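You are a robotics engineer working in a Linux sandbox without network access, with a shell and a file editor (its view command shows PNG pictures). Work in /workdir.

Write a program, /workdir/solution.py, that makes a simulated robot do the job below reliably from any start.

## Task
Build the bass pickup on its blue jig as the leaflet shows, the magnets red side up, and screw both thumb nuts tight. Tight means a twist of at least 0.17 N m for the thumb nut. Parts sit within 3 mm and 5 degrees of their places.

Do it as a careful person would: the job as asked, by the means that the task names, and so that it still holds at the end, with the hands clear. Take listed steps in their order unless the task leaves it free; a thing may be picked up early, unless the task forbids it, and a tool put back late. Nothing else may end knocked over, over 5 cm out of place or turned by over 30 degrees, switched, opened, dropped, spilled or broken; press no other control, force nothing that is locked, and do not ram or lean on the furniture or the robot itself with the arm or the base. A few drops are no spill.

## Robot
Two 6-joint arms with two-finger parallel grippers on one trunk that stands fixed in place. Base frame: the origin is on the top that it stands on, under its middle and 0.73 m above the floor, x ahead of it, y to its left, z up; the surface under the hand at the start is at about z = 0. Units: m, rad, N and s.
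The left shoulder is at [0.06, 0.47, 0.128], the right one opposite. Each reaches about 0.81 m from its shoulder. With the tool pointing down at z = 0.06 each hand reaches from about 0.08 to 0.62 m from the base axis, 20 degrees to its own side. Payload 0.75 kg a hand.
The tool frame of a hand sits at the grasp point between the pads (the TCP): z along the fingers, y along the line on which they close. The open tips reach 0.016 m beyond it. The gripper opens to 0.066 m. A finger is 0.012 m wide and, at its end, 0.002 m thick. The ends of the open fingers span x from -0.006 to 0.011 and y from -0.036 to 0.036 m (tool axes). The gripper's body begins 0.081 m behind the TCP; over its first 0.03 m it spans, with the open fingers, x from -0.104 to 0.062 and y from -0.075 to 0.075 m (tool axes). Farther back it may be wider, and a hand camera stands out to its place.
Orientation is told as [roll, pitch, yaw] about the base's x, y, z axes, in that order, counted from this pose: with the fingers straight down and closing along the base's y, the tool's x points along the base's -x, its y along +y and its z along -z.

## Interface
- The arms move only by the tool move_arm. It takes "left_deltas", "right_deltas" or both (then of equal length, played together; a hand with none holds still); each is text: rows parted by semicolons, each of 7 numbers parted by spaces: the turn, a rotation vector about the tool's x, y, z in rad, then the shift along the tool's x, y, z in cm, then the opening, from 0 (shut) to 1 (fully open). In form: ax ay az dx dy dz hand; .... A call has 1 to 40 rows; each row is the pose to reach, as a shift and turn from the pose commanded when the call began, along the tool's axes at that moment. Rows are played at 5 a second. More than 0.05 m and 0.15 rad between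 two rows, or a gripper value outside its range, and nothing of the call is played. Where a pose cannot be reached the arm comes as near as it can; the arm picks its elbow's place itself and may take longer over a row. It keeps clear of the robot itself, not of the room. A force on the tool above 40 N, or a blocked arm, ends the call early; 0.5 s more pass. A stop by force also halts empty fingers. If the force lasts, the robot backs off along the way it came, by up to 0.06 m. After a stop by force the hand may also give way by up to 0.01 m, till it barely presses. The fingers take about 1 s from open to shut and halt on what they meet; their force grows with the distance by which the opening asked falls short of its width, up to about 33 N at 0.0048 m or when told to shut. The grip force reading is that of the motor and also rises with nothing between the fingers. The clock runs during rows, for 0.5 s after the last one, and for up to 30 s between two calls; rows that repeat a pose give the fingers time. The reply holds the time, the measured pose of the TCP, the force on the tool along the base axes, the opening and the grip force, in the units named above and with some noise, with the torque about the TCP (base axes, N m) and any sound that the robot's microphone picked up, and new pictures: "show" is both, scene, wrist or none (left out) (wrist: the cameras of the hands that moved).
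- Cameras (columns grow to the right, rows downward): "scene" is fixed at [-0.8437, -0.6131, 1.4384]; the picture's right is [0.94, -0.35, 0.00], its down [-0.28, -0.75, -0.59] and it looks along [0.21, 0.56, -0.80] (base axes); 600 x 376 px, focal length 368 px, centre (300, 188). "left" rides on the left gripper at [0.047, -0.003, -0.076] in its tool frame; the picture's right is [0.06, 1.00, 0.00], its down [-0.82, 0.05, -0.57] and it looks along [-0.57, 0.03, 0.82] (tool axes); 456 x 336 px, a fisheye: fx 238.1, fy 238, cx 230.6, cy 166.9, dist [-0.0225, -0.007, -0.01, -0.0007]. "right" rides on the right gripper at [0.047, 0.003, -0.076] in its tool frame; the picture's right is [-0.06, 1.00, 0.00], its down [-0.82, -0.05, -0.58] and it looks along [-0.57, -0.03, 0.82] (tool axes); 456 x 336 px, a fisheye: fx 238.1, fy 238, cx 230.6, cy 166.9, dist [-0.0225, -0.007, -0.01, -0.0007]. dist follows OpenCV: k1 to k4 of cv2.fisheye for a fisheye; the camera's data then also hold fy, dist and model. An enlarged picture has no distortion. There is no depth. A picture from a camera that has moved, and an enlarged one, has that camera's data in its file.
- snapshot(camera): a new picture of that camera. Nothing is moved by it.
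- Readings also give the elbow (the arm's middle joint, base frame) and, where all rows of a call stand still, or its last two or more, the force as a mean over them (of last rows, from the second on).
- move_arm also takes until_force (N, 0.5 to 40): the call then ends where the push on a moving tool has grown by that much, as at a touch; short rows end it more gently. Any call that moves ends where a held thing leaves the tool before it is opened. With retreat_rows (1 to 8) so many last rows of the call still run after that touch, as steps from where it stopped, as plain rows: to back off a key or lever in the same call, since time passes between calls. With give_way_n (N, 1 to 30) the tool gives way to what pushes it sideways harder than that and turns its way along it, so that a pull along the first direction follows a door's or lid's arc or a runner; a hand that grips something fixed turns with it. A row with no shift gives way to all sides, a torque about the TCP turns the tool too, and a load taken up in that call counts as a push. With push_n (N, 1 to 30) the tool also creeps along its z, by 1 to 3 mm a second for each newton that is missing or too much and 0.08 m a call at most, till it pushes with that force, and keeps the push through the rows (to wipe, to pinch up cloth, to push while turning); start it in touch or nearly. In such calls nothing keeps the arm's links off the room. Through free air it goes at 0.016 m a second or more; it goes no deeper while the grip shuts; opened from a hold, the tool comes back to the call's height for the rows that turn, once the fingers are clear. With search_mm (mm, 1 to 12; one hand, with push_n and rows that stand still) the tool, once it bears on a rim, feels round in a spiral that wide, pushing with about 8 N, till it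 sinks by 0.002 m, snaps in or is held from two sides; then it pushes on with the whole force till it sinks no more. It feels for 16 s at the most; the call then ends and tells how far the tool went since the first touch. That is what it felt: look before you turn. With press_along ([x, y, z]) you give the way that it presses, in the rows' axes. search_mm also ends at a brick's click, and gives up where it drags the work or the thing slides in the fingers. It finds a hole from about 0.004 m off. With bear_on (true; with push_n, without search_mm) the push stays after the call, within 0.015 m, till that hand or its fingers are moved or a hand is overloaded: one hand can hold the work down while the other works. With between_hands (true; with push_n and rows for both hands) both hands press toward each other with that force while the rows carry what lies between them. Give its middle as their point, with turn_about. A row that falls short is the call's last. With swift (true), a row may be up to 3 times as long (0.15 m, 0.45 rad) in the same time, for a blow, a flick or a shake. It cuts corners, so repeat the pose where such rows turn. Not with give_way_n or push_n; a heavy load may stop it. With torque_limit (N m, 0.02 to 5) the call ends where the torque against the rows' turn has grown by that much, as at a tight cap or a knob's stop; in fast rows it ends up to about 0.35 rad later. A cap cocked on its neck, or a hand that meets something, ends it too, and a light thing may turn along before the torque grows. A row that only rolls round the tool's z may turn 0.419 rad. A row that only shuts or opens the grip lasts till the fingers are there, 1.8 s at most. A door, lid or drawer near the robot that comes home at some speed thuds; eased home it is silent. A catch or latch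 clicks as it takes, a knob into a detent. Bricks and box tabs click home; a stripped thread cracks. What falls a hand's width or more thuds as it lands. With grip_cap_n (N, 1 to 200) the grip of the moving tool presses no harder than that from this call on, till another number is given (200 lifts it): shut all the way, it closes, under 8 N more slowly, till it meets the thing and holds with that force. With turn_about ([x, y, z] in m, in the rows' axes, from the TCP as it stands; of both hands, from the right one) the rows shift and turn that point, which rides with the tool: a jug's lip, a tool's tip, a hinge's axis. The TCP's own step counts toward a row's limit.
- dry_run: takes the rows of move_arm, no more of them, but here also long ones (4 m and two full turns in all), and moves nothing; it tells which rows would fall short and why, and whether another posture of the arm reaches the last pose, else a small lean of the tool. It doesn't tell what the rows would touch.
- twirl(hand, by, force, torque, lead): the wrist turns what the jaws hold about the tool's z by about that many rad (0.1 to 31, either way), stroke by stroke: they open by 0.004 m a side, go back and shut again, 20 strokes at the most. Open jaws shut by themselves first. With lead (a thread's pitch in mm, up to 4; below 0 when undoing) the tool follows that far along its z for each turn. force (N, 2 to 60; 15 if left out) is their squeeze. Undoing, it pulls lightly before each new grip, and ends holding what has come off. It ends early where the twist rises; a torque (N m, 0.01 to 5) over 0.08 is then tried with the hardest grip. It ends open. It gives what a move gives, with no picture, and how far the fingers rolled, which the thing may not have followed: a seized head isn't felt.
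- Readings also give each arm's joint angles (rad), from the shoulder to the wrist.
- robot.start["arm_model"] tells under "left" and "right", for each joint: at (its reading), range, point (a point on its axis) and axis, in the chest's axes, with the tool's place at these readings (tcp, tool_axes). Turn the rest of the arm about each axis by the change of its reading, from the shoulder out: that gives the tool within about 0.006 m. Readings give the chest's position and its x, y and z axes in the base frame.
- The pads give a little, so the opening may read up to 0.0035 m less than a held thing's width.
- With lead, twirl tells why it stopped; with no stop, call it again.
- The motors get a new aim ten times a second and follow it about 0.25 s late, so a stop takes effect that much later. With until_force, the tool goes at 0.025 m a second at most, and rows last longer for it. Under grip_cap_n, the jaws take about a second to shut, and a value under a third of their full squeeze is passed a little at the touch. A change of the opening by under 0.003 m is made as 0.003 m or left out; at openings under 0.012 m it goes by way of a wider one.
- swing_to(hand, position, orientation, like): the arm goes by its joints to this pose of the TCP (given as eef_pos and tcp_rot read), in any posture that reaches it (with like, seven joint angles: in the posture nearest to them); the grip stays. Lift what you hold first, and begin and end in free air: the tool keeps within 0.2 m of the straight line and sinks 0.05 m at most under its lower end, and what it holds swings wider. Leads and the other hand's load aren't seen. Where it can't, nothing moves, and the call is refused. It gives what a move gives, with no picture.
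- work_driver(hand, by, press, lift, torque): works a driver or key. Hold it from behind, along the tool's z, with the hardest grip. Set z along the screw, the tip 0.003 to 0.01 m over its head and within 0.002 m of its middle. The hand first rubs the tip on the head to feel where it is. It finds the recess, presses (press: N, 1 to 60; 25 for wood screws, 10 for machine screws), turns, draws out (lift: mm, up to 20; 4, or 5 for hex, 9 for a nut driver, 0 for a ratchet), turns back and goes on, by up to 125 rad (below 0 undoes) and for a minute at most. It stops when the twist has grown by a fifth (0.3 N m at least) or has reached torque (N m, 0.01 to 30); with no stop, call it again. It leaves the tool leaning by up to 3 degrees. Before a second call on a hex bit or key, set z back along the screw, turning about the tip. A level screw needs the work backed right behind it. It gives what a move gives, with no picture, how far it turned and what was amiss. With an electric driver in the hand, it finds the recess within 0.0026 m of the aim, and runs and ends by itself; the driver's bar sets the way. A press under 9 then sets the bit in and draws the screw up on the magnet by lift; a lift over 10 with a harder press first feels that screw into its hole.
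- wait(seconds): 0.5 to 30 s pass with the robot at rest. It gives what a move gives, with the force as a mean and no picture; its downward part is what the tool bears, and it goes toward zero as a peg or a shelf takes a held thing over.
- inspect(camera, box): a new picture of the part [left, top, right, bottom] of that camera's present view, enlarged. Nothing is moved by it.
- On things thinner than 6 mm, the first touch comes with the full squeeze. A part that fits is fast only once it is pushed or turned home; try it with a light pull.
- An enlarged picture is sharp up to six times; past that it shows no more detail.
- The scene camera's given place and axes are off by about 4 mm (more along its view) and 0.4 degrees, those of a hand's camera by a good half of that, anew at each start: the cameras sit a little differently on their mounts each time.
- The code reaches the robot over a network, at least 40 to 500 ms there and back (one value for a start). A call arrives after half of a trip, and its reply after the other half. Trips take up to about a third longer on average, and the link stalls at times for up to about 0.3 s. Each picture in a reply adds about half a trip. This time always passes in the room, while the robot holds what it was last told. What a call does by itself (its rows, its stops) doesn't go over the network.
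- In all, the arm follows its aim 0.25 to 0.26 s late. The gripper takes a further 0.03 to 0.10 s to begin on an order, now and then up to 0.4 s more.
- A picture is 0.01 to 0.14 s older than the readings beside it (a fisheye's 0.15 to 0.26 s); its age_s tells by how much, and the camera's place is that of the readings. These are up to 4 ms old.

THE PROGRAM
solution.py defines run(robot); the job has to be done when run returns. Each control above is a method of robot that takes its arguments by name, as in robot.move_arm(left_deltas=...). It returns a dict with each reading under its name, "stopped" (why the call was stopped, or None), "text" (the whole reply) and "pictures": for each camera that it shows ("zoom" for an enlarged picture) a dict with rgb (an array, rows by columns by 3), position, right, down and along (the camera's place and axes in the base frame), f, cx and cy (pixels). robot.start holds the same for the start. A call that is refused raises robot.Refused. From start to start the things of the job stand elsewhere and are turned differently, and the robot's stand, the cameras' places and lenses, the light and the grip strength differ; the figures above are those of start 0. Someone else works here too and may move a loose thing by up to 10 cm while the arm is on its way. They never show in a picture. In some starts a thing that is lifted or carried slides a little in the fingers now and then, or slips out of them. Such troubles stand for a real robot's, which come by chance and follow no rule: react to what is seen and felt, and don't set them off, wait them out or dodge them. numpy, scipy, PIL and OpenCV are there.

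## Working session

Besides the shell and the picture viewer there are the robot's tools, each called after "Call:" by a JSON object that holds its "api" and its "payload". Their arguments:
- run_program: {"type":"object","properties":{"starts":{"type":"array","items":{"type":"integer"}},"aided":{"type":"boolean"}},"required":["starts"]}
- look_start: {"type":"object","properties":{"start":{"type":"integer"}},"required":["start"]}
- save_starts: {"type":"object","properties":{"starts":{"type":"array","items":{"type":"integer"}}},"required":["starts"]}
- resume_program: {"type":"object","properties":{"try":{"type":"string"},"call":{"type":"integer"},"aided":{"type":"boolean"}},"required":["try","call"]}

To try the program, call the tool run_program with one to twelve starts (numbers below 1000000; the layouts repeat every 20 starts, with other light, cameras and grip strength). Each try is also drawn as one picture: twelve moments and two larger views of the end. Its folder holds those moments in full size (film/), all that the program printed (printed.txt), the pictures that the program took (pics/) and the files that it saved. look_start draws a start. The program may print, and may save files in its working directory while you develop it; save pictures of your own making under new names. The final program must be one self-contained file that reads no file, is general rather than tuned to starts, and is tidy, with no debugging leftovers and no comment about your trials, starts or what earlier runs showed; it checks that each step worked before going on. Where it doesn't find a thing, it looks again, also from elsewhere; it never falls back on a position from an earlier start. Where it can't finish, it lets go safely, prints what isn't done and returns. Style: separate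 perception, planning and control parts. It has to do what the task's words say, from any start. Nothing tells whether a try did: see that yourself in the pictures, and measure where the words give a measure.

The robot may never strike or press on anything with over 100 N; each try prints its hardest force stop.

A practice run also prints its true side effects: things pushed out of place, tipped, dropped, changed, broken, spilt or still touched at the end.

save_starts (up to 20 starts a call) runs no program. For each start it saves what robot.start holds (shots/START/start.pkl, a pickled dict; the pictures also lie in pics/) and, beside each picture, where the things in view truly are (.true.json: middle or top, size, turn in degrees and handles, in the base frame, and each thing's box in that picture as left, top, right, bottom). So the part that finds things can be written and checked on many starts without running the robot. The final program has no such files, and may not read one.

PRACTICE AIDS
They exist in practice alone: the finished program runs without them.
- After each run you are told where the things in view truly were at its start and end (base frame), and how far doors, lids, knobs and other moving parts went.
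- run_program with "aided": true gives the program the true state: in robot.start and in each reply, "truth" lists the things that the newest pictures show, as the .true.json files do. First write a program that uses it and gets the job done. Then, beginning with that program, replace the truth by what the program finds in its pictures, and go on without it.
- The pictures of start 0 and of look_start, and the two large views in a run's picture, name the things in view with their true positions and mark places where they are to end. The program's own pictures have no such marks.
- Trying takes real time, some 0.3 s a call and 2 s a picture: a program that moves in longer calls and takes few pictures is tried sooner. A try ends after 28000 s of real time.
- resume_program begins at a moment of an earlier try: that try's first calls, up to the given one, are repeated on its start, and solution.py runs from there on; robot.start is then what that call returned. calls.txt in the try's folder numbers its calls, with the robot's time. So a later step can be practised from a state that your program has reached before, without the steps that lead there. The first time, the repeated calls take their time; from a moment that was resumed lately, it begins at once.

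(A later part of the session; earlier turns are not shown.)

```bash
cd /workdir; cat src/20_vision.py src/25_search.py
```

```text
# ======================================================================================
# Perception
# ======================================================================================

def camera_pose(picture):
    axes = np.array([picture["right"], picture["down"], picture["along"]]).T
    return pose(Rotation.from_matrix(axes).as_matrix(), picture["position"])


class Lens:
    """Maps points in a camera's frame to pixels: a pinhole, or a fisheye if dist is given."""

    def __init__(self, picture):
        self.focal = picture["f"]
        self.centre = np.array([picture["cx"], picture["cy"]]) - 0.5
        self.dist = picture.get("dist")
        self.size = np.array(picture["rgb"].shape[1::-1])

    def pixels(self, points):
        if self.dist is None:
            return points[..., :2] / np.maximum(points[..., 2:], 1e-3) * self.focal + self.centre
        radius = np.hypot(points[..., 0], points[..., 1]) + 1e-12
        angle = np.arctan2(radius, points[..., 2])
        bent = angle * np.polyval(np.r_[self.dist[::-1], 1.0], angle ** 2)
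        return points[..., :2] * (self.focal * bent / radius)[..., None] + self.centre

    def holds(self, pixels, border=2):
        return ((pixels >= border) & (pixels <= self.size - 1 - border)).all(axis=-1)


def sample(image, pixels):
    grid = pixels.astype(np.float32)
    values = cv2.remap(image, grid[..., 0], grid[..., 1], cv2.INTER_LINEAR, borderMode=cv2.BORDER_REPLICATE)
    return values.reshape(*pixels.shape[:-1], -1)


def grain_of(image, faint):
    """Each pixel's edge direction as (cos 2a, sin 2a), weighted by how clear the edge is."""
    gx, gy = (np.atleast_3d(cv2.Sobel(image, cv2.CV_32F, *d, scale=1 / 8)) for d in ((1, 0), (0, 1)))
    doubled = np.dstack([(gx * gx - gy * gy).sum(axis=2), 2 * (gx * gy).sum(axis=2)])
    return doubled / ((gx * gx + gy * gy).sum(axis=2, keepdims=True) + (2 * faint) ** 2)


class Tones:
    """A picture prepared for finding edges: in all its colours, or by blueness alone."""

    def __init__(self, rgb, tone):
        image = cv2.GaussianBlur(16 * np.sqrt(rgb.astype(np.float32) + 6), (0, 0), 0.7)
        if tone == "blue":
            image = 200 * (image[..., 2:] - image[..., :1]) / image.mean(axis=2, keepdims=True)
        self.image = image
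        self.faint = max(1.2, 1.1 * np.median(np.linalg.norm(image[:, 2:] - image[:, :-2], axis=2)))

    @cached_property
    def grain(self):
        return grain_of(self.image, self.faint)


class View:
    """A hand camera's picture, with the posture and finger opening it was taken at."""

    def __init__(self, picture, linkage, q, width):
        self.rgb = picture["rgb"]
        self.lens = Lens(picture)
        self.linkage, self.q, self.width = linkage, q, width
        self.tones = lru_cache(partial(Tones, self.rgb))
        self.others = []
        self.locate()

    def locate(self):
        """Places the view by the present calibration."""
        self.tool = self.linkage.true_tool(self.q)
        self.camera = self.tool @ self.linkage.true_mount()
        self.from_base = inverse(self.camera)
        self.eye = self.camera[:3, 3]

    def pixels(self, points):
        return self.lens.pixels(carry(self.from_base, points))

    def _screens(self):
        return self.others + [Thing(fingers(self.width), self.tool)]

    def sees(self, points, past=None):
        """Which points are in the picture and not behind a finger or another known thing."""
        seen = self.lens.holds(self.pixels(points))
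        if not seen.any():
            return seen
        rays = unit(points - self.eye)
        for thing in self._screens():
            middle = thing.middle - self.eye
            if thing.shape is not past and (rays @ middle).max() ** 2 > middle @ middle - thing.shape.radius ** 2:
                for planes in thing.shape.solids:
                    seen &= ~blocked(points, self.eye, moved_planes(thing.pose, planes), 0.4 * MM)
        return seen

    def uncovered(self):
        """A mask that is 1 away from the fingers and the known things."""
        mask = np.ones(self.rgb.shape[:2], np.uint8)
        for thing in self._screens():
            for lump in thing.shape.lumps:
                points = carry(self.from_base @ thing.pose, lump)
                if points[:, 2].min() > 0.002:
                    cv2.fillConvexPoly(mask, cv2.convexHull(self.lens.pixels(points).round().astype(np.int32)), 0)
        return cv2.erode(mask, np.ones((9, 9)))

    def edges_of(self, shape, m):
        edges = shape.outline(carry(inverse(m), self.eye))
        return edges[self.sees(carry(m, edges[:, :3]), shape if shape.name == "fingers" else None)]

    def trace(self, edges, m):
        """Pixels of the edge samples, and the unit normals that point to their right."""
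        at = self.pixels(carry(m, edges[:, :3]))
        along = unit(self.pixels(carry(m, edges[:, :3] + 1e-4 * edges[:, 3:6])) - at)
        return at, np.c_[-along[:, 1], along[:, 0]]

    def snap(self, shape, edges, m, reach):
        """Looks across each edge sample for the picture's edge: pixel, normal, clearness."""
        tones = self.tones(shape.tone)
        at, normal = self.trace(edges, m)
        along = np.c_[normal[:, 1], -normal[:, 0]]
        offsets = np.arange(-np.ceil(reach) - 1, np.ceil(reach) + 1.1, 0.5)
        lines = at[:, None] + normal[:, None] * offsets[:, None]
        profile = sum(sample(tones.image, lines + k * along[:, None]) for k in (-1, 0, 1)) / 3
        change = (profile[:, 2:] - profile[:, :-2]) / tones.faint
        strength = np.linalg.norm(change, axis=2) * (edges[:, 6:7] * change.sum(axis=2) <= 0)
        before, here, after = strength[:, :-2], strength[:, 1:-1], strength[:, 2:]
        offsets = offsets[2:-2]
        peaks = here * ((here >= after) & (here > before))
        merit = peaks / (peaks + 4) * np.exp(-0.5 * (offsets / (0.7 * reach)) ** 2)
        best = (np.arange(len(edges)), np.argmax(merit, axis=1))
        bend = np.minimum(before[best] - 2 * here[best] + after[best], -1e-6)
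        offset = offsets[best[1]] + np.clip(0.25 * (before[best] - after[best]) / bend, -0.25, 0.25)
        return at + normal * offset[:, None], normal, peaks[best]

    def scale_at(self, point):
        """Pixels per metre at this point."""
        return self.lens.focal / max(0.02, carry(self.from_base, point)[2])


@dataclass(eq=False)
class Sighting(Thing):
    """A shape's fitted pose, and the share of its visible edges that the pictures bear out."""
    score: float
    count: int
    covariance: np.ndarray

    def support(self):
        return (self.score - 0.3) * self.count


def fit(views, shape, start, spread, reach=2 * MM, prior=None, shares=(1.0, 0.7, 0.45, 0.25, 0.0)):
    """Pulls a shape onto the pictures' edges. Spread: how far it may be from the prior, per axis."""
    prior = start if prior is None else prior
    spread = np.maximum(spread, 1e-6)
    m = start
    for share in shares:
        found = []
        for view in views:
            edges = view.edges_of(shape, m)
            if len(edges):
                span = np.clip(share * reach * view.scale_at(m[:3, 3]), 2.0, 40.0)
                found.append((view, edges, span, *view.snap(shape, edges, m, span)))
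        if not found:
            return Sighting(shape, m, 0.0, 0, np.diag(spread ** 2))

        def misses(trial):
            return np.concatenate([((view.pixels(carry(trial, edges[:, :3])) - at) * normal).sum(axis=1)
                                   for view, edges, _, at, normal, _ in found])

        clear = np.concatenate([clearness for *_, clearness in found])
        trust = np.clip((clear - 1) / 3, 0, 1)
        softness = np.concatenate([np.full(len(edges), max(0.45, span / 5)) for _, edges, span, *_ in found])
        miss = misses(m)
        slopes = np.array([(misses(m @ nudge(1e-5 * e)) - miss) / 1e-5 for e in np.eye(6)]).T
        away = difference(prior, m)
        step = np.zeros(6)
        for widen in (2.5, 1.5, 1.0, 1.0):
            weights = trust / (1 + ((miss + slopes @ step) / (widen * softness)) ** 2) ** 2 / (3 * softness) ** 2
            covariance = np.linalg.inv(slopes.T @ (weights[:, None] * slopes) + np.diag(spread ** -2.0))
            step = -covariance @ (slopes.T @ (weights * miss) + away / spread ** 2)
        m = m @ nudge(step)
    hits = np.clip(clear - 1, 0, 1) * np.exp(-0.5 * (misses(m) / 0.9) ** 2)
    return Sighting(shape, m, float(hits.mean()), len(hits), covariance)


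def slide(view, shape, poses, span, blur=1.0):
    """Of these poses, each shifted across the picture by up to span, the one that suits it best."""
    scale = view.scale_at(poses[0][:3, 3])
    stride = max(1, int(blur))
    ticks = np.arange(-int(span * scale / stride), int(span * scale / stride) + 1) * stride
    border = ticks[-1] + 1
    grain = cv2.GaussianBlur(view.tones(shape.tone).grain, (0, 0), blur)
    grain = cv2.copyMakeBorder(grain, border, border, border, border, cv2.BORDER_CONSTANT)
    best, best_pose = -np.inf, poses[0]
    for m in poses:
        edges = view.edges_of(shape, m)
        at, normal = view.trace(edges, m)
        merit = np.zeros((len(ticks), len(ticks)), np.float32)
        for (x, y), (nx, ny) in zip(np.round(at).astype(int) + 1, normal):
            patch = grain[y:y + 2 * border - 1:stride, x:x + 2 * border - 1:stride]
            merit += patch @ np.float32([nx * nx - ny * ny, 2 * nx * ny])
        row, column = np.unravel_index(np.argmax(merit), merit.shape)
        if merit[row, column] / (len(edges) + 30) > best:
            best = merit[row, column] / (len(edges) + 30)
            best_pose = shift(*view.camera[:3, :2] @ (ticks[column], ticks[row]) / scale) @ m
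    return best_pose


LOOSE = np.r_[[0.02] * 3, [0.1] * 3]
ROUGH = np.r_[[4 * MM] * 3, [0.15] * 3]
CLOSE = np.r_[[0.7 * MM] * 3, [0.01] * 3]


def acquire(view, shape, rough, span, swing=0.0, axis=UP, spread=LOOSE, blur=2.0):
    """Fits a shape that may be off by this span, and by this swing about an axis."""
    turns = np.linspace(-swing, swing, 1 + 2 * round(swing / 0.035))
    slid = slide(view, shape, [shape.turned(rough, turn(a * axis @ rough[:3, :3])) for a in turns], span, blur)
    reach = np.clip(7 / view.scale_at(slid[:3, 3]), 1.2 * MM, 3 * MM)
    return max((fit([view], shape, fit([view], shape, m, spread, reach).pose, spread, reach / 3) for m in (slid, rough)),
               key=Sighting.support)


def spread_at(m, along, height, tip, swing):
    """Spreads along and about a pose's own axes, from those along and about the base's."""
    return np.sqrt(np.r_[np.square([along, along, height]) @ m[:3, :3] ** 2, np.square([tip, tip, swing]) @ m[:3, :3] ** 2])


def redness(views, m):
    """How red the top of a magnet at this pose shows: 1 to -1 from each view that sees it."""
    points = carry(m, [(x * MM, 0, 0.1 * MM) for x in np.linspace(-14, 14, 15)])
    votes = 0.0
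    for view in views:
        seen = view.sees(points)
        if unit(view.eye - m[:3, 3]) @ m[:3, 2] > 0.25 and seen.sum() > 3:
            red, green, blue = np.median(sample(view.rgb, view.pixels(points[seen])[None])[0], axis=0)
            votes += np.clip(8 * (red - max(green, blue)) / (red + 10) - 2.2, -1, 1)
    return votes


def right_way_up(views, found):
    """Of a sighting and its doubles, the one that the views bear out best."""
    shape = found.shape
    starts = [found.pose] + [shape.turned(found.pose, double) for double in shape.doubles]
    if shape is MAGNET:
        return fit(views, shape, max(starts, key=partial(redness, views)), CLOSE, 0.6 * MM)
    return max((fit(views, shape, m, CLOSE, 0.5 * MM) for m in starts), key=Sighting.support)


class Relief:
    """The views' edges, gathered on a stack of level grids. What stands in a grid's plane
    falls on the same cells from every view, so a part's edges can be looked up there."""

    WAYS = 8

    def __init__(self, views, tone, low, high, cell):
        self.low, self.cell = np.array(low, float), cell
        self.steps = np.array([cell, cell, 2 * cell])
        nx, ny, nz = np.ceil((high - self.low) / self.steps).astype(int) + 1
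        total = np.zeros((nz, nx, ny, 3), np.float32)
        for view in views:
            self._gather(view, tone, total)
        mean = total[..., :2] / (total[..., 2:] + 0.7)
        angles = 2 * np.pi * np.arange(self.WAYS) / self.WAYS
        self.layers = [(mean @ np.float32([np.cos(a), -np.sin(a)]) * 60).astype(np.int16) for a in angles]

    def _gather(self, view, tone, total):
        """Lays the view flat on the middle grid, and from there onto the others."""
        middle = self.low[2] + self.steps[2] * len(total) / 2
        origin = view.eye[:2] - 0.3
        ticks = np.arange(0, 0.6, self.cell / 2)
        x, y = np.meshgrid(origin[0] + ticks, origin[1] + ticks, indexing="ij")
        pixels = view.pixels(np.dstack([x, y, np.full_like(x, middle)]))
        tones = view.tones(tone)
        open_ground = view.lens.holds(pixels, 4) & (sample(view.uncovered(), pixels)[..., 0] == 1)
        grain = grain_of(sample(tones.image, pixels), tones.faint) * open_ground[..., None]
        flat = np.dstack([2 * cv2.GaussianBlur(grain, (0, 0), 1.5), open_ground]).astype(np.float32)
        for k, layer in enumerate(total):
            scale = (view.eye[2] - middle) / (view.eye[2] - self.low[2] - k * self.steps[2])
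            x0, y0 = (view.eye[:2] + scale * (self.low[:2] - view.eye[:2]) - origin) / (self.cell / 2)
            warp = np.array([[2 * scale, 0, y0], [0, 2 * scale, x0]])
            layer += cv2.warpAffine(flat, warp, layer.shape[1::-1], flags=cv2.INTER_LINEAR | cv2.WARP_INVERSE_MAP)

    def _stencil(self, shape, m):
        """Cells and directions of the edges that show from above; no one direction may outweigh the rest."""
        edges = [shape.outline(carry(inverse(m), UP))]
        if shape.is_round and abs(m[2, 2]) > 0.9:
            edges += [circle(x, 0, z, radius, 12) for x, radius, top, bottom in shape.flanks
                      for z in np.arange(bottom, top - 2 * MM, 5 * MM)]
        edges = np.vstack(edges)
        along = edges[:, 3:6] @ m[:3, :3].T
        ways = np.round(np.arctan2(along[:, 1], along[:, 0]) * self.WAYS / np.pi) % self.WAYS
        stencil = np.c_[np.round(carry(m, edges[:, :3]) / self.steps), ways][np.abs(along[:, 2]) < 0.7].astype(int)
        stencil = stencil[np.unique(stencil // (2, 2, 1, 2), axis=0, return_index=True)[1]]
        groups = [stencil[stencil[:, 3] == way] for way in range(self.WAYS)]
        most = max(6, len(stencil) // 6)
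        return np.vstack([group[::1 + len(group) // most] for group in groups])

    def match(self, shape, attitudes, rise):
        """Places for the shape, best first, with its lowest point up to rise above the lowest grid."""
        pad = int(shape.radius / self.cell) + 2
        depth, nx, ny = self.layers[0].shape
        best, which = np.zeros((nx - 2 * pad, ny - 2 * pad), np.float32), np.zeros((2, nx - 2 * pad, ny - 2 * pad), int)
        poses = [raised(m, -shape.lowest(m)) for m in (attitude @ shift(*-shape.middle) for attitude in attitudes)]
        for index, m in enumerate(poses):
            stencil = self._stencil(shape, m)
            levels = min(int(rise / self.steps[2]) + 1, depth - stencil[:, 2].max())
            merit = np.zeros((levels, *best.shape), np.int16)
            for i, j, k, way in stencil:
                merit += self.layers[way][k:k + levels, pad + i:nx - pad + i, pad + j:ny - pad + j]
            top = merit.max(axis=0) / np.float32(len(stencil) + 10)
            better = top > best
            best[better], which[0, better], which[1, better] = top[better], index, merit[:, better].argmax(axis=0)
        peaks = np.argwhere((best == cv2.dilate(best, np.ones((7, 7)))) & (best > 0))
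        peaks = peaks[np.argsort(-best[tuple(peaks.T)])[:200]]
        return [shift(*self.low + self.steps * (i + pad, j + pad, which[1, i, j])) @ poses[which[0, i, j]] for i, j in peaks]


def attitudes_of(shape, lies, cell):
    """Each way of lying, turned about the upright in steps of about a cell at the shape's ends."""
    count = int(np.pi * shape.radius / (1.6 * cell))
    attitudes = []
    for lie in lies:
        if shape.is_round and abs(lie[2, 2]) > 0.99:
            attitudes.append(lie)
        else:
            halves = 2 if shape is NUT else 1
            attitudes += [rot_z(np.pi * k / count) @ lie for k in range(halves * count)]
    return attitudes


def examine(views, shape, start):
    """Fits a shape to all views that show it; each view is then scored with some slack of its own."""
    views = [view for view in views if len(view.edges_of(shape, start)) > 15]
    found = fit(views, shape, fit(views, shape, start, ROUGH, 2.5 * MM).pose, ROUGH, 1.2 * MM)
    apart = [fit([view], shape, found.pose, CLOSE, 0.8 * MM, shares=(1.0, 0.0)) for view in views]
    count = sum(sighting.count for sighting in apart)
    score = sum(sighting.score * sighting.count for sighting in apart) / (count + 20)
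    return Sighting(shape, found.pose, score, count, found.covariance)


def search(views, shape, low, high, count, lies=None):
    """Sightings, best first, of a shape whose middle is over the box and whose foot is in it."""
    cell = float(np.clip(shape.radius / 20, 1.25 * MM, 2.5 * MM))
    lies = shape.lies if lies is None else lies
    tallest = max(np.ptp(carry(lie, shape.corners)[:, 2]) for lie in lies)
    border = np.array([1, 1, 0]) * (shape.radius + 3 * cell)
    relief = Relief(views, shape.tone, low - border, high + border + UP * tallest, cell)
    starts = relief.match(shape, attitudes_of(shape, lies, cell), high[2] - low[2])
    free = (m for m in starts if all(clearance(Thing(shape, m), other) > -2.5 * MM for other in views[0].others))
    return sorted((examine(views, shape, m) for m in itertools.islice(free, count)), key=lambda found: -found.score)


def free_spots(views, jig):
    """Spots on the board near the jig where the views show no edges."""
    cell = 2 * MM
    x, y = np.meshgrid(np.arange(-0.25, 0.25, cell), np.arange(-0.15, 0.16, cell))
    points = carry(level(jig), np.dstack([x, y, np.full_like(x, BOARD_TOP - jig[2, 3])]))
    edgy, seen = np.zeros((2, *x.shape))
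    for view in views:
        pixels, tones = view.pixels(points), view.tones("colour")
        inside = view.lens.holds(pixels, 4) & (sample(view.uncovered(), pixels)[..., 0] == 1)
        edgy += inside * (np.linalg.norm(grain_of(sample(tones.image, pixels), 2 * tones.faint), axis=2) > 0.5)
        seen += inside
    room = cell * cv2.distanceTransform(np.pad((seen > 1) & (edgy < 0.6 * seen), 1).astype(np.uint8), cv2.DIST_L2, 5)[1:-1, 1:-1]
    return list(points[::10, ::10][room[::10, ::10] > 22 * MM][:, :2])
```

```bash
cd /workdir; cat src/30_kin.py src/35_calib.py; cat src/40_plan.py
```

```text
# ======================================================================================
# The arms' geometry and its calibration
# ======================================================================================

class Linkage:
    """An arm's joints, and how its true pose differs from what the motors read."""

    JOINTS = [0, 1, 3, 4, 5, 6]
    MOST_SWING, MOST_FOLD = 1.32, 2.42      # farther than this, shoulder and elbow near the trunk
    PLAY = np.array([0.015, 0.03, 0.03, 0.1, 0.05, 0.15])       # kept in hand for corrections, rad
    # Joint offsets, camera shift, camera turn, and sag of shoulder, elbow and wrist.
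    EXPECTED = np.r_[np.zeros(12), 0.2, 0.25, 0.0]
    SPREAD = np.r_[[0.025] * 5, 0.05, [0.003] * 3, [0.005] * 3, 0.3, 0.3, 0.4]

    def __init__(self, start, side):
        model = start["arm_model"][side]
        chest = pose(np.array(start["chest axes"]).T, start["chest position"])
        self.zero = np.array(model["at"])[self.JOINTS]
        self.limits = np.array(model["range"])[self.JOINTS] + (0.06, -0.06)
        self.limits[[0, 2], 1] = self.MOST_SWING, self.MOST_FOLD
        self.points = carry(chest, np.array(model["point"])[self.JOINTS])
        self.axes = unit(np.array(model["axis"])[self.JOINTS] @ chest[:3, :3].T)
        axes = Rotation.from_matrix(np.array(model["tool_axes"]).T).as_matrix()
        self.tool = chest @ pose(axes, model["tcp"])
        self.shoulder, elbow, wrist = self.points[[1, 2, 4]]
        self.upper, self.fore, self.hand = np.linalg.norm(np.diff([self.shoulder, elbow, wrist, self.tool[:3, 3]], axis=0), axis=1)
        self.signs = np.sign([self.axes[0] @ UP, 1, 1, self.axes[3] @ (wrist - elbow), 1, self.axes[5] @ self.tool[:3, 2]])
        self.origin = self.zero - self.signs * self._angles(self.tool)
        self.mount = inverse(self.tool) @ camera_pose(start["pictures"][side])
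        self.errors = self.EXPECTED.copy()

    def forward(self, q):
        """The tool's pose and the Jacobian at these joint angles."""
        m, points, axes = np.eye(4), np.empty((6, 3)), np.empty((6, 3))
        for j in range(6):
            points[j], axes[j] = carry(m, self.points[j]), m[:3, :3] @ self.axes[j]
            step = turn(self.axes[j] * (q[j] - self.zero[j]))
            step[:3, 3] = self.points[j] - step[:3, :3] @ self.points[j]
            m = m @ step
        m = m @ self.tool
        return m, np.vstack([np.cross(axes, m[:3, 3] - points).T, axes.T])

    def stretch(self, tool):
        """The share of its full length that the arm needs for this pose."""
        return np.linalg.norm(tool[:3, 3] - self.hand * tool[:3, 2] - self.shoulder) / (self.upper + self.fore)

    def _angles(self, tool):
        """The elbow-up solution, as plain angles between the links."""
        x, y, z = tool[:3, 3] - self.hand * tool[:3, 2] - self.shoulder
        azimuth, span = np.arctan2(y, x), np.linalg.norm((x, y, z))
        fold = np.arccos(np.clip((span ** 2 - self.upper ** 2 - self.fore ** 2) / (2 * self.upper * self.fore), -1, 1))
        slant = np.arccos(z / span) - np.arctan2(self.fore * np.sin(fold), self.upper + self.fore * np.cos(fold))
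        out = np.array([np.cos(azimuth), np.sin(azimuth), 0])
        forearm = np.sin(slant + fold) * out + np.cos(slant + fold) * UP
        hinge = unit(np.cross(forearm, tool[:3, 2]))
        return np.array([azimuth, slant, fold, angle_about(forearm, np.cross(UP, out), hinge),
                         angle_about(hinge, forearm, tool[:3, 2]), angle_about(tool[:3, 2], hinge, tool[:3, 1])])

    def joints_for(self, target):
        """The readings at which the tool truly has this pose, or None if it is out of range."""
        if self.stretch(target) > 0.993:
            return None
        q = wrap(self.origin + self.signs * self._angles(target))
        q = q - self.bend(q - self.errors[:6], self.errors)
        inside = (q > self.limits[:, 0]).all() and (q < self.limits[:, 1]).all()
        return q if inside and q[2] > self.origin[2] + 0.15 and q[4] > 0.25 else None

    def droop(self, q):
        """How far the arm's weight pulls each motor off its aim."""
        m, jacobian = self.forward(q)
        hand, wrist = (-jacobian[2] - np.cross(jacobian[3:].T, -back * m[:3, 2])[:, 2] for back in (0.13, 0.2))
        return hand * (0, 0.019, 0.046, 0.1, 0.07, 0) + np.eye(6)[1] * 0.036 * (wrist[1] - wrist[2])

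    def bend(self, q, errors):
        """True joint angles less read ones."""
        return errors[:6] + np.r_[0, errors[12:14], errors[14], errors[14], 0] * self.droop(q)

    def true_tool(self, q, errors=None):
        errors = self.errors if errors is None else errors
        return self.forward(q + self.bend(q, errors))[0]

    def true_mount(self, errors=None):
        errors = self.errors if errors is None else errors
        return nudge(errors[6:12]) @ self.mount

    def true_camera(self, q):
        return self.true_tool(q) @ self.true_mount()


TOPS = {FRAME: BOARD_TOP + REST_HEIGHT + 8 * MM, HOLDER: HOLDER_TOP, JIG: JIG_TOP}


@dataclass
class Record:
    """A shape's pose in the frame of the camera that saw it."""
    view: View
    shape: Shape
    relative: np.ndarray
    weight: np.ndarray

    def miss(self, errors, places):
        """From where it is seen to where it is; the fingers are where the tool is."""
        tool = self.view.linkage.true_tool(self.view.q, errors)
        return difference(tool @ self.view.linkage.true_mount(errors) @ self.relative, places.get(self.shape, tool))


class Calibration:
    """Finds the arms' errors from sightings of the fingers and of level things at rest."""

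    FLOOR = np.diag(np.r_[[0.15 * MM] * 3, [1e-3] * 3] ** 2)

    def __init__(self, linkages):
        self.linkages = linkages
        self.records = []
        self.places = {}

    def add(self, view, sighting):
        weight = np.linalg.inv(np.linalg.cholesky(sighting.covariance / 4 + self.FLOOR))
        self.records.append(Record(view, sighting.shape, view.from_base @ sighting.pose, weight))

    def solve(self):
        """Sets the linkages' errors and refines the places, whose heights are taken as known."""
        size = len(Linkage.SPREAD) * len(self.linkages)

        def unpack(x):
            errors = Linkage.EXPECTED + x[:size].reshape(len(self.linkages), -1) * Linkage.SPREAD
            moves = x[size:].reshape(-1, 4) * (0.1, 0.1, 0.3 * MM, 0.5)
            places = {shape: shift(*move[:2], move[2] + TOPS[shape] - m[2, 3]) @ m @ rot_z(move[3])
                      for (shape, m), move in zip(self.places.items(), moves)}
            return dict(zip(self.linkages, errors)), places

        def misses(x):
            errors, places = unpack(x)
            return np.concatenate([x] + [record.weight @ record.miss(errors[record.view.linkage], places)
                                         for record in self.records])

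        x = least_squares(misses, np.zeros(size + 4 * len(self.places)), x_scale=20, max_nfev=4).x
        errors, self.places = unpack(least_squares(misses, x, loss="cauchy", f_scale=2.5, max_nfev=6).x)
        for linkage in self.linkages:
            linkage.errors = errors[linkage]

    def agreeing(self, first):
        """How many of the records from this one on fit the solution."""
        return sum(np.linalg.norm(record.miss(record.view.linkage.errors, self.places)[:3]) < 3 * MM
                   for record in self.records[first:])


# ======================================================================================
# Planning
# ======================================================================================

STANDOFF = 30 * MM      # how far the hand stays back from a part to look at it
LIFT = 20 * MM          # how far a part rises straight before the arm swings
HOVER = 9 * MM          # how high a part is held over its guide for the first look
LET_GO = 5 * MM         # by how much the fingers open to let go


class Bench:
    """What stands where: the jig, other fixed things, loose parts and parts already built in."""

    def __init__(self):
        self.jig = None
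        self.fixed, self.loose, self.built = [], [], []
        self.free_spots = []

    def stack(self, jig=None, but=()):
        """The jig and the parts on it, but for those in the given seats (None: the jig)."""
        jig = self.jig if jig is None else jig
        return [Thing(JIG, jig) if seat is None else Thing(seat.shape, jig @ seat.offset)
                for seat in [None] + self.built if seat not in but and jig is not None]

    def things(self, but=None):
        return self.stack() + self.fixed + [thing for thing in self.loose if thing is not but]

    def ground(self, points):
        """Height of the board or table under the points; beside the board, other things may lie."""
        along, back, _ = carry(inverse(self.jig), points).T
        return np.where(np.abs(along) > 0.40, 0.07, np.where(back > -0.152, BOARD_TOP, 0.0))

    def headroom(self, thing):
        """The gap to the ground, the leaflet's stand behind the jig and the robot's trunk."""
        points = carry(thing.pose, thing.shape.skin)
        if self.jig is None:
            return points[:, 2].min() - JIG_TOP
        along, back, _ = carry(inverse(self.jig), points).T
        leaflet = np.maximum(0.85 * (0.19 + 0.63 * (points[:, 2] - BOARD_TOP) - back), np.abs(along) - 0.22)
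        return min((points[:, 2] - self.ground(points)).min(), leaflet.min(), points[:, 0].min() - 0.03)

    def elbowroom(self, thing, but=None):
        return min([clearance(thing, other) for other in self.things(but)], default=1.0)

    def room(self, thing, but=None):
        return min(self.headroom(thing), self.elbowroom(thing, but))

    def grounded(self, shape, m):
        """The pose m, standing on the ground if it is within the cameras' error of it."""
        corners = carry(m, shape.corners)
        height = (corners[:, 2] - self.ground(corners)).min()
        return raised(m, -height) if -4 * MM < height < 3 * MM else m

    def lift_for(self, part):
        """How far a part has to rise to be free of what it touches."""
        tops = [other.shape.highest(other.pose) for other in self.things(part) if clearance(part, other) < 3 * MM]
        return max([LIFT] + [top + 5 * MM - part.shape.lowest(part.pose) for top in tops])

    def safe_height(self):
        return max([thing.shape.highest(thing.pose) for thing in self.things()], default=0.1) + 15 * MM


@dataclass(eq=False)
class Grasp:
    """The tool's pose in a part's frame, and the part's width between the fingers."""
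    tool: np.ndarray
    width: float
    cost: float


def pinches(axis, width, point, reach, cost=0.0, offset=FINGERTIP[0], leans=range(0, 360, 9)):
    """Grasps across an axis of a part, whose fingers reach past a point in it (all in mm)."""
    across = np.eye(3)[axis]
    down = -UP if axis == 1 else np.eye(3)[1]
    grasps = []
    for sign, lean in itertools.product((1, -1), leans):
        along = carry(turn(across * lean * DEG), down)
        axes = np.c_[np.cross(sign * across, along), sign * across, along]
        tool = pose(axes, np.array(point) * MM) @ shift(-offset, 0, reach * MM - FINGERTIP[2])
        grasps.append(Grasp(tool, width * MM, cost))
    return grasps


ASLANT = range(-45, 46, 9)
GRASPS = {
    PLATE: pinches(1, 50, (0, 0, 0), 3.5, leans=ASLANT) + pinches(1, 50, (0, 0, 0), 1, 2, leans=ASLANT),
    FRAME: pinches(1, 50, (0, 0, -4), 2.5, leans=ASLANT) + pinches(1, 50, (0, 0, -3), 1, 1, leans=ASLANT),
    MAGNET: pinches(1, 8, (0, 0, -2), 2.2, leans=ASLANT) + pinches(1, 8, (10, 0, -4), 1.5, 1) + pinches(2, 8, (10, 0, -4), 1.5, 1),
    COIL: (pinches(1, 22, (0, 0, -6), 4, leans=ASLANT) + pinches(1, 22, (0, 0, -0.75), 1.9, 1, leans=(0, -9, 9))
           + pinches(1, 22, (27, 0, -6), 3, 1.5) + pinches(2, 14, (22, 0, -7), 3, 1.5)),
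    POLE: pinches(1, 9.5, (0, 0, -4.5), 3.5, leans=ASLANT) + pinches(1, 9.5, (0, 0, -6), 1.2, 1, leans=range(-90, 91, 6)),
    COVER: pinches(1, 50.8, (0, 0, -6), 5, leans=ASLANT),
    NUT: pinches(1, 23.6, (0, 0, -4.75), 3.25, 0.3) + pinches(1, 23.6, (0, 0, -4.75), 3.25, 0, 0, (0,))[:1],
}
TWIRLING_GRASP = GRASPS[NUT][-1]


@dataclass
class Stance:
    """A part's pose when it is taken or let go, the fingers' opening there, and how far it then sinks."""
    cost: float
    pose: np.ndarray
    opening: float
    drop: float = 0.0


@dataclass
class Move:
    """A way to carry a part: to a seat, or (without one) to a spot where it can be taken anew."""
    cost: float
    linkage: Linkage
    grasp: Grasp
    pick: Stance
    place: Stance
    seat: Seat = None


def awkwardness(linkage, tools):
    """A cost for leaning the hand and stretching the arm, for each of the tool poses."""
    lean = np.arccos(np.clip(-tools[:, 2, 2], -1, 1))
    wrists = tools[:, :3, 3] - (linkage.hand + LIFT) * tools[:, :3, 2] - linkage.shoulder
    stretch = np.linalg.norm(wrists, axis=1) / (linkage.upper + linkage.fore)
    swing = np.abs(np.arctan2(wrists[:, 1], wrists[:, 0]))
    cost = (lean / 0.5) ** 2 + (tools[:, 2, 1] / 0.4) ** 2 + (np.maximum(stretch - 0.95, 0) / 0.04) ** 2
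    return np.where((lean < 64 * DEG) & (stretch < 1) & (swing < linkage.MOST_SWING + 0.08), cost, np.inf)


def turns_needed(shape, m):
    """How many quarter turns between the fingers it takes to bring a part upright."""
    along, _, up = m[2, :3]
    if (abs(up) if shape.two_faced else up) > 0.7:
        return 0
    return 1 if (up > -0.7 if shape.is_round else abs(along) > 0.7) else 2


class Planner:
    """Chooses the arm, the grasp and the postures for each move."""

    THINKING_TIME = 12.0

    def __init__(self, bench, linkages):
        self.bench, self.linkages = bench, linkages
        self.random = np.random.default_rng(0)
        self.unrest = 0.0       # grows with failures, so that other ways get tried
        self.deadline = 0.0

    def plan(self, part, seat, by_way_of_spot=False):
        """The part's move to its seat or, if there is none, to a spot from which there will be."""
        self.deadline = time.process_time() + self.THINKING_TIME
        return (not by_way_of_spot and self.to_seat(part, part.pose, seat)) or self.to_spot(part, seat)

    def _cheapest(self, bounds, evaluate, patience):
        """Evaluates options in the order of their least possible cost, till no better one is likely."""
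        outcomes = []
        for index in np.argsort(bounds):
            least = min((outcome.cost for outcome in outcomes), default=np.inf)
            if bounds[index] >= least - 0.05 or len(outcomes) == patience or time.process_time() > self.deadline:
                break
            outcomes += filter(None, [evaluate(index, bounds[index])])
        return min(outcomes, key=lambda outcome: outcome.cost, default=None)

    def to_seat(self, part, m, seat, patience=5):
        grasps = [TWIRLING_GRASP] if part.shape is NUT else GRASPS[part.shape]
        goals = seat.shape.twins(self.bench.jig @ seat.offset)
        move = self._best_move(part, m, grasps, goals, 0.0, partial(self._over_seat, part, seat), patience)
        return move and replace(move, seat=seat)

    def to_spot(self, part, seat):
        shape, turns = part.shape, turns_needed(part.shape, part.pose)
        lies = [np.eye(4)] if turns < 2 else rolls(90) if shape.is_round else [rot_y(np.pi / 2), rot_y(-np.pi / 2)]
        middle = carry(self.bench.jig, (0, -0.08, 0))[:2]
        goals = [self._standing(shape, spot, yaw, lie)
                 for spot in self.bench.free_spots for yaw in np.arange(12) * 30 * DEG for lie in lies]
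        if not goals:
            return None
        costs = np.array([4 * np.linalg.norm(m[:2, 3] - middle) for m in goals])

        def has_sequel(m):
            if turns < 2:
                return self.to_seat(part, m, seat, 1)
            upright = np.array([self._standing(shape, m[:2, 3], yaw, np.eye(4)) for yaw in np.arange(6) * 60 * DEG])
            return self._best_move(part, m, GRASPS[shape], upright, 0.0, lambda *args: Stance(0, m, 0), 1)

        return self._best_move(part, part.pose, GRASPS[shape], np.array(goals), costs,
                               partial(self._over_spot, part, has_sequel), 1)

    def _standing(self, shape, spot, yaw, lie):
        m = shift(*spot) @ rot_z(yaw) @ lie @ shift(*-shape.middle)
        return raised(m, BOARD_TOP - shape.lowest(m))

    def _best_move(self, part, m, grasps, goals, goal_costs, over_goal, patience):
        starts = part.shape.twins(m)
        ways = [(linkage, grasp, self._stirred(awkwardness(linkage, starts @ grasp.tool)),
                 self._stirred(awkwardness(linkage, goals @ grasp.tool) + goal_costs))
                for linkage in self.linkages for grasp in grasps]

        def evaluate(index, bound):
            linkage, grasp, picks, places = ways[index]
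            pick = self._cheapest(picks, lambda k, cost: self._over_part(part, linkage, grasp, starts[k], cost), 2 * patience)
            place = pick and self._cheapest(places, lambda k, cost: over_goal(linkage, grasp, goals[k], cost), patience)
            return place and Move(bound - picks.min() - places.min() + pick.cost + place.cost, linkage, grasp, pick, place)

        bounds = np.array([grasp.cost + picks.min() + places.min() for _, grasp, picks, places in ways])
        return self._cheapest(self._stirred(bounds), evaluate, patience)

    def _stirred(self, costs):
        return costs + self.random.uniform(0, 0.02 + self.unrest, len(costs))

    def _reaches(self, linkage, tool, rise, part=None):
        """Whether the hand can be at this pose, draw back from it and rise from it, with some play."""
        for m in (tool @ shift(z=-STANDOFF - 5 * MM), raised(tool, rise + 5 * MM), tool):
            q = linkage.joints_for(m)
            if q is None or (np.abs(q - linkage.limits.mean(axis=1)) > np.ptp(linkage.limits, axis=1) / 2 - linkage.PLAY).any():
                return False
        return self.bench.room(Thing(HAND, tool), part) > 8 * MM

    def _finger_room(self, tool, widths, part=None):
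        return min(self.bench.elbowroom(Thing(fingers(width), tool), part) for width in widths)

    def _over_part(self, part, linkage, grasp, m, cost):
        tool = m @ grasp.tool
        if self.bench.headroom(Thing(fingers(grasp.width + 8 * MM), tool)) < 0.2 * MM:
            return None
        if not self._reaches(linkage, tool, LIFT, part):
            return None
        stances = []
        for margin in (7 * MM, 4.5 * MM, 2.5 * MM):
            opening = grasp.width + 2 * margin
            room = self._finger_room(tool, (grasp.width, opening), part)
            if room > 0.5 * MM:
                stances.append(Stance(cost + (7 * MM - margin) / (5 * MM) + max(0, 4 * MM - room) / (2 * MM), m, opening))
            if room > 4 * MM:
                break
        return min(stances, key=lambda stance: stance.cost, default=None)

    def _over_seat(self, part, seat, linkage, grasp, m, cost):
        tool = m @ grasp.tool
        if not self._reaches(linkage, tool, seat.entry + HOVER, part):
            return None
        drop = 0.0
        while drop <= seat.entry - seat.catch:
            lack = 0.5 * MM - self._finger_room(raised(tool, drop), (grasp.width, grasp.width + LET_GO), part)
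            if lack <= 0:
                wide = grasp.width + 2.4 * LET_GO
                roomy = self._finger_room(raised(tool, drop), [wide], part) > 0.4 * MM
                return Stance(cost + 0.5 * drop / seat.entry, m, wide if roomy else grasp.width + LET_GO, drop)
            drop += max(lack, 0.2 * MM)
        return None

    def _over_spot(self, part, has_sequel, linkage, grasp, m, cost):
        tool, opening = m @ grasp.tool, grasp.width + 2 * LET_GO
        hand, there = Thing(fingers(opening), tool), Thing(part.shape, m)
        fits = (self.bench.headroom(hand) > 0.5 * MM and self.bench.elbowroom(there, part) > 12 * MM
                and self._reaches(linkage, tool, LIFT, part) and self.bench.elbowroom(hand, part) > 5 * MM)
        return Stance(cost, m, opening) if fits and has_sequel(m) else None

    def viewpoint(self, linkage, target, distance, yaw, pitch=0.0, row=130):
        """A posture that shows the target on this row of the picture; the hand leans if it has to."""
        slope = (row - 167) / 238
        axes = rot_z(yaw) @ rot_y(pitch) @ pose(TOOL_DOWN)
        tool = shift(*-carry(axes @ linkage.true_mount(), distance * np.array([0, np.sin(slope), np.cos(slope)]))) @ axes
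        inward = unit((linkage.shoulder - target) * (1, 1, 0))
        for lean, way in itertools.product(np.arange(0, 0.7, 0.12), (inward, (1, 0, 0), -inward)):
            m = shift(*target) @ turn(lean * np.cross(UP, way)) @ tool
            q = linkage.joints_for(m)
            if q is not None and min(self.bench.room(Thing(shape, m)) for shape in (HAND, fingers(0.066))) > 12 * MM:
                return q
        return None

    def route(self, linkage, start, end, load=None):
        """Postures from start to end that keep the hand and its load above everything."""
        bodies = [Thing(HAND, np.eye(4)), Thing(fingers(0.066 if load is None else 0.05), np.eye(4))] + [load] * bool(load)
        height = self.bench.safe_height()

        def lack(q):
            placed = [Thing(body.shape, linkage.true_tool(q) @ body.pose) for body in bodies]
            return max(height - min(thing.shape.lowest(thing.pose) for thing in placed), 10 * MM - self.bench.headroom(placed[0]))

        def lifted(q):
            for _ in range(4):
                missing = min(lack(q), 0.08)
                if missing < 2 * MM:
                    break
                upright = linkage.joints_for(raised(linkage.true_tool(q), missing))
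                q = q - np.eye(6)[1] * missing / 0.5 if upright is None else upright
            return q

        if np.abs(end - start).max() < 0.08:
            return [end]
        count = 2 + int(np.abs(end - start).max() / 0.25)
        return [lifted(q) for q in np.linspace(lifted(start), lifted(end), count)] + [end]
```

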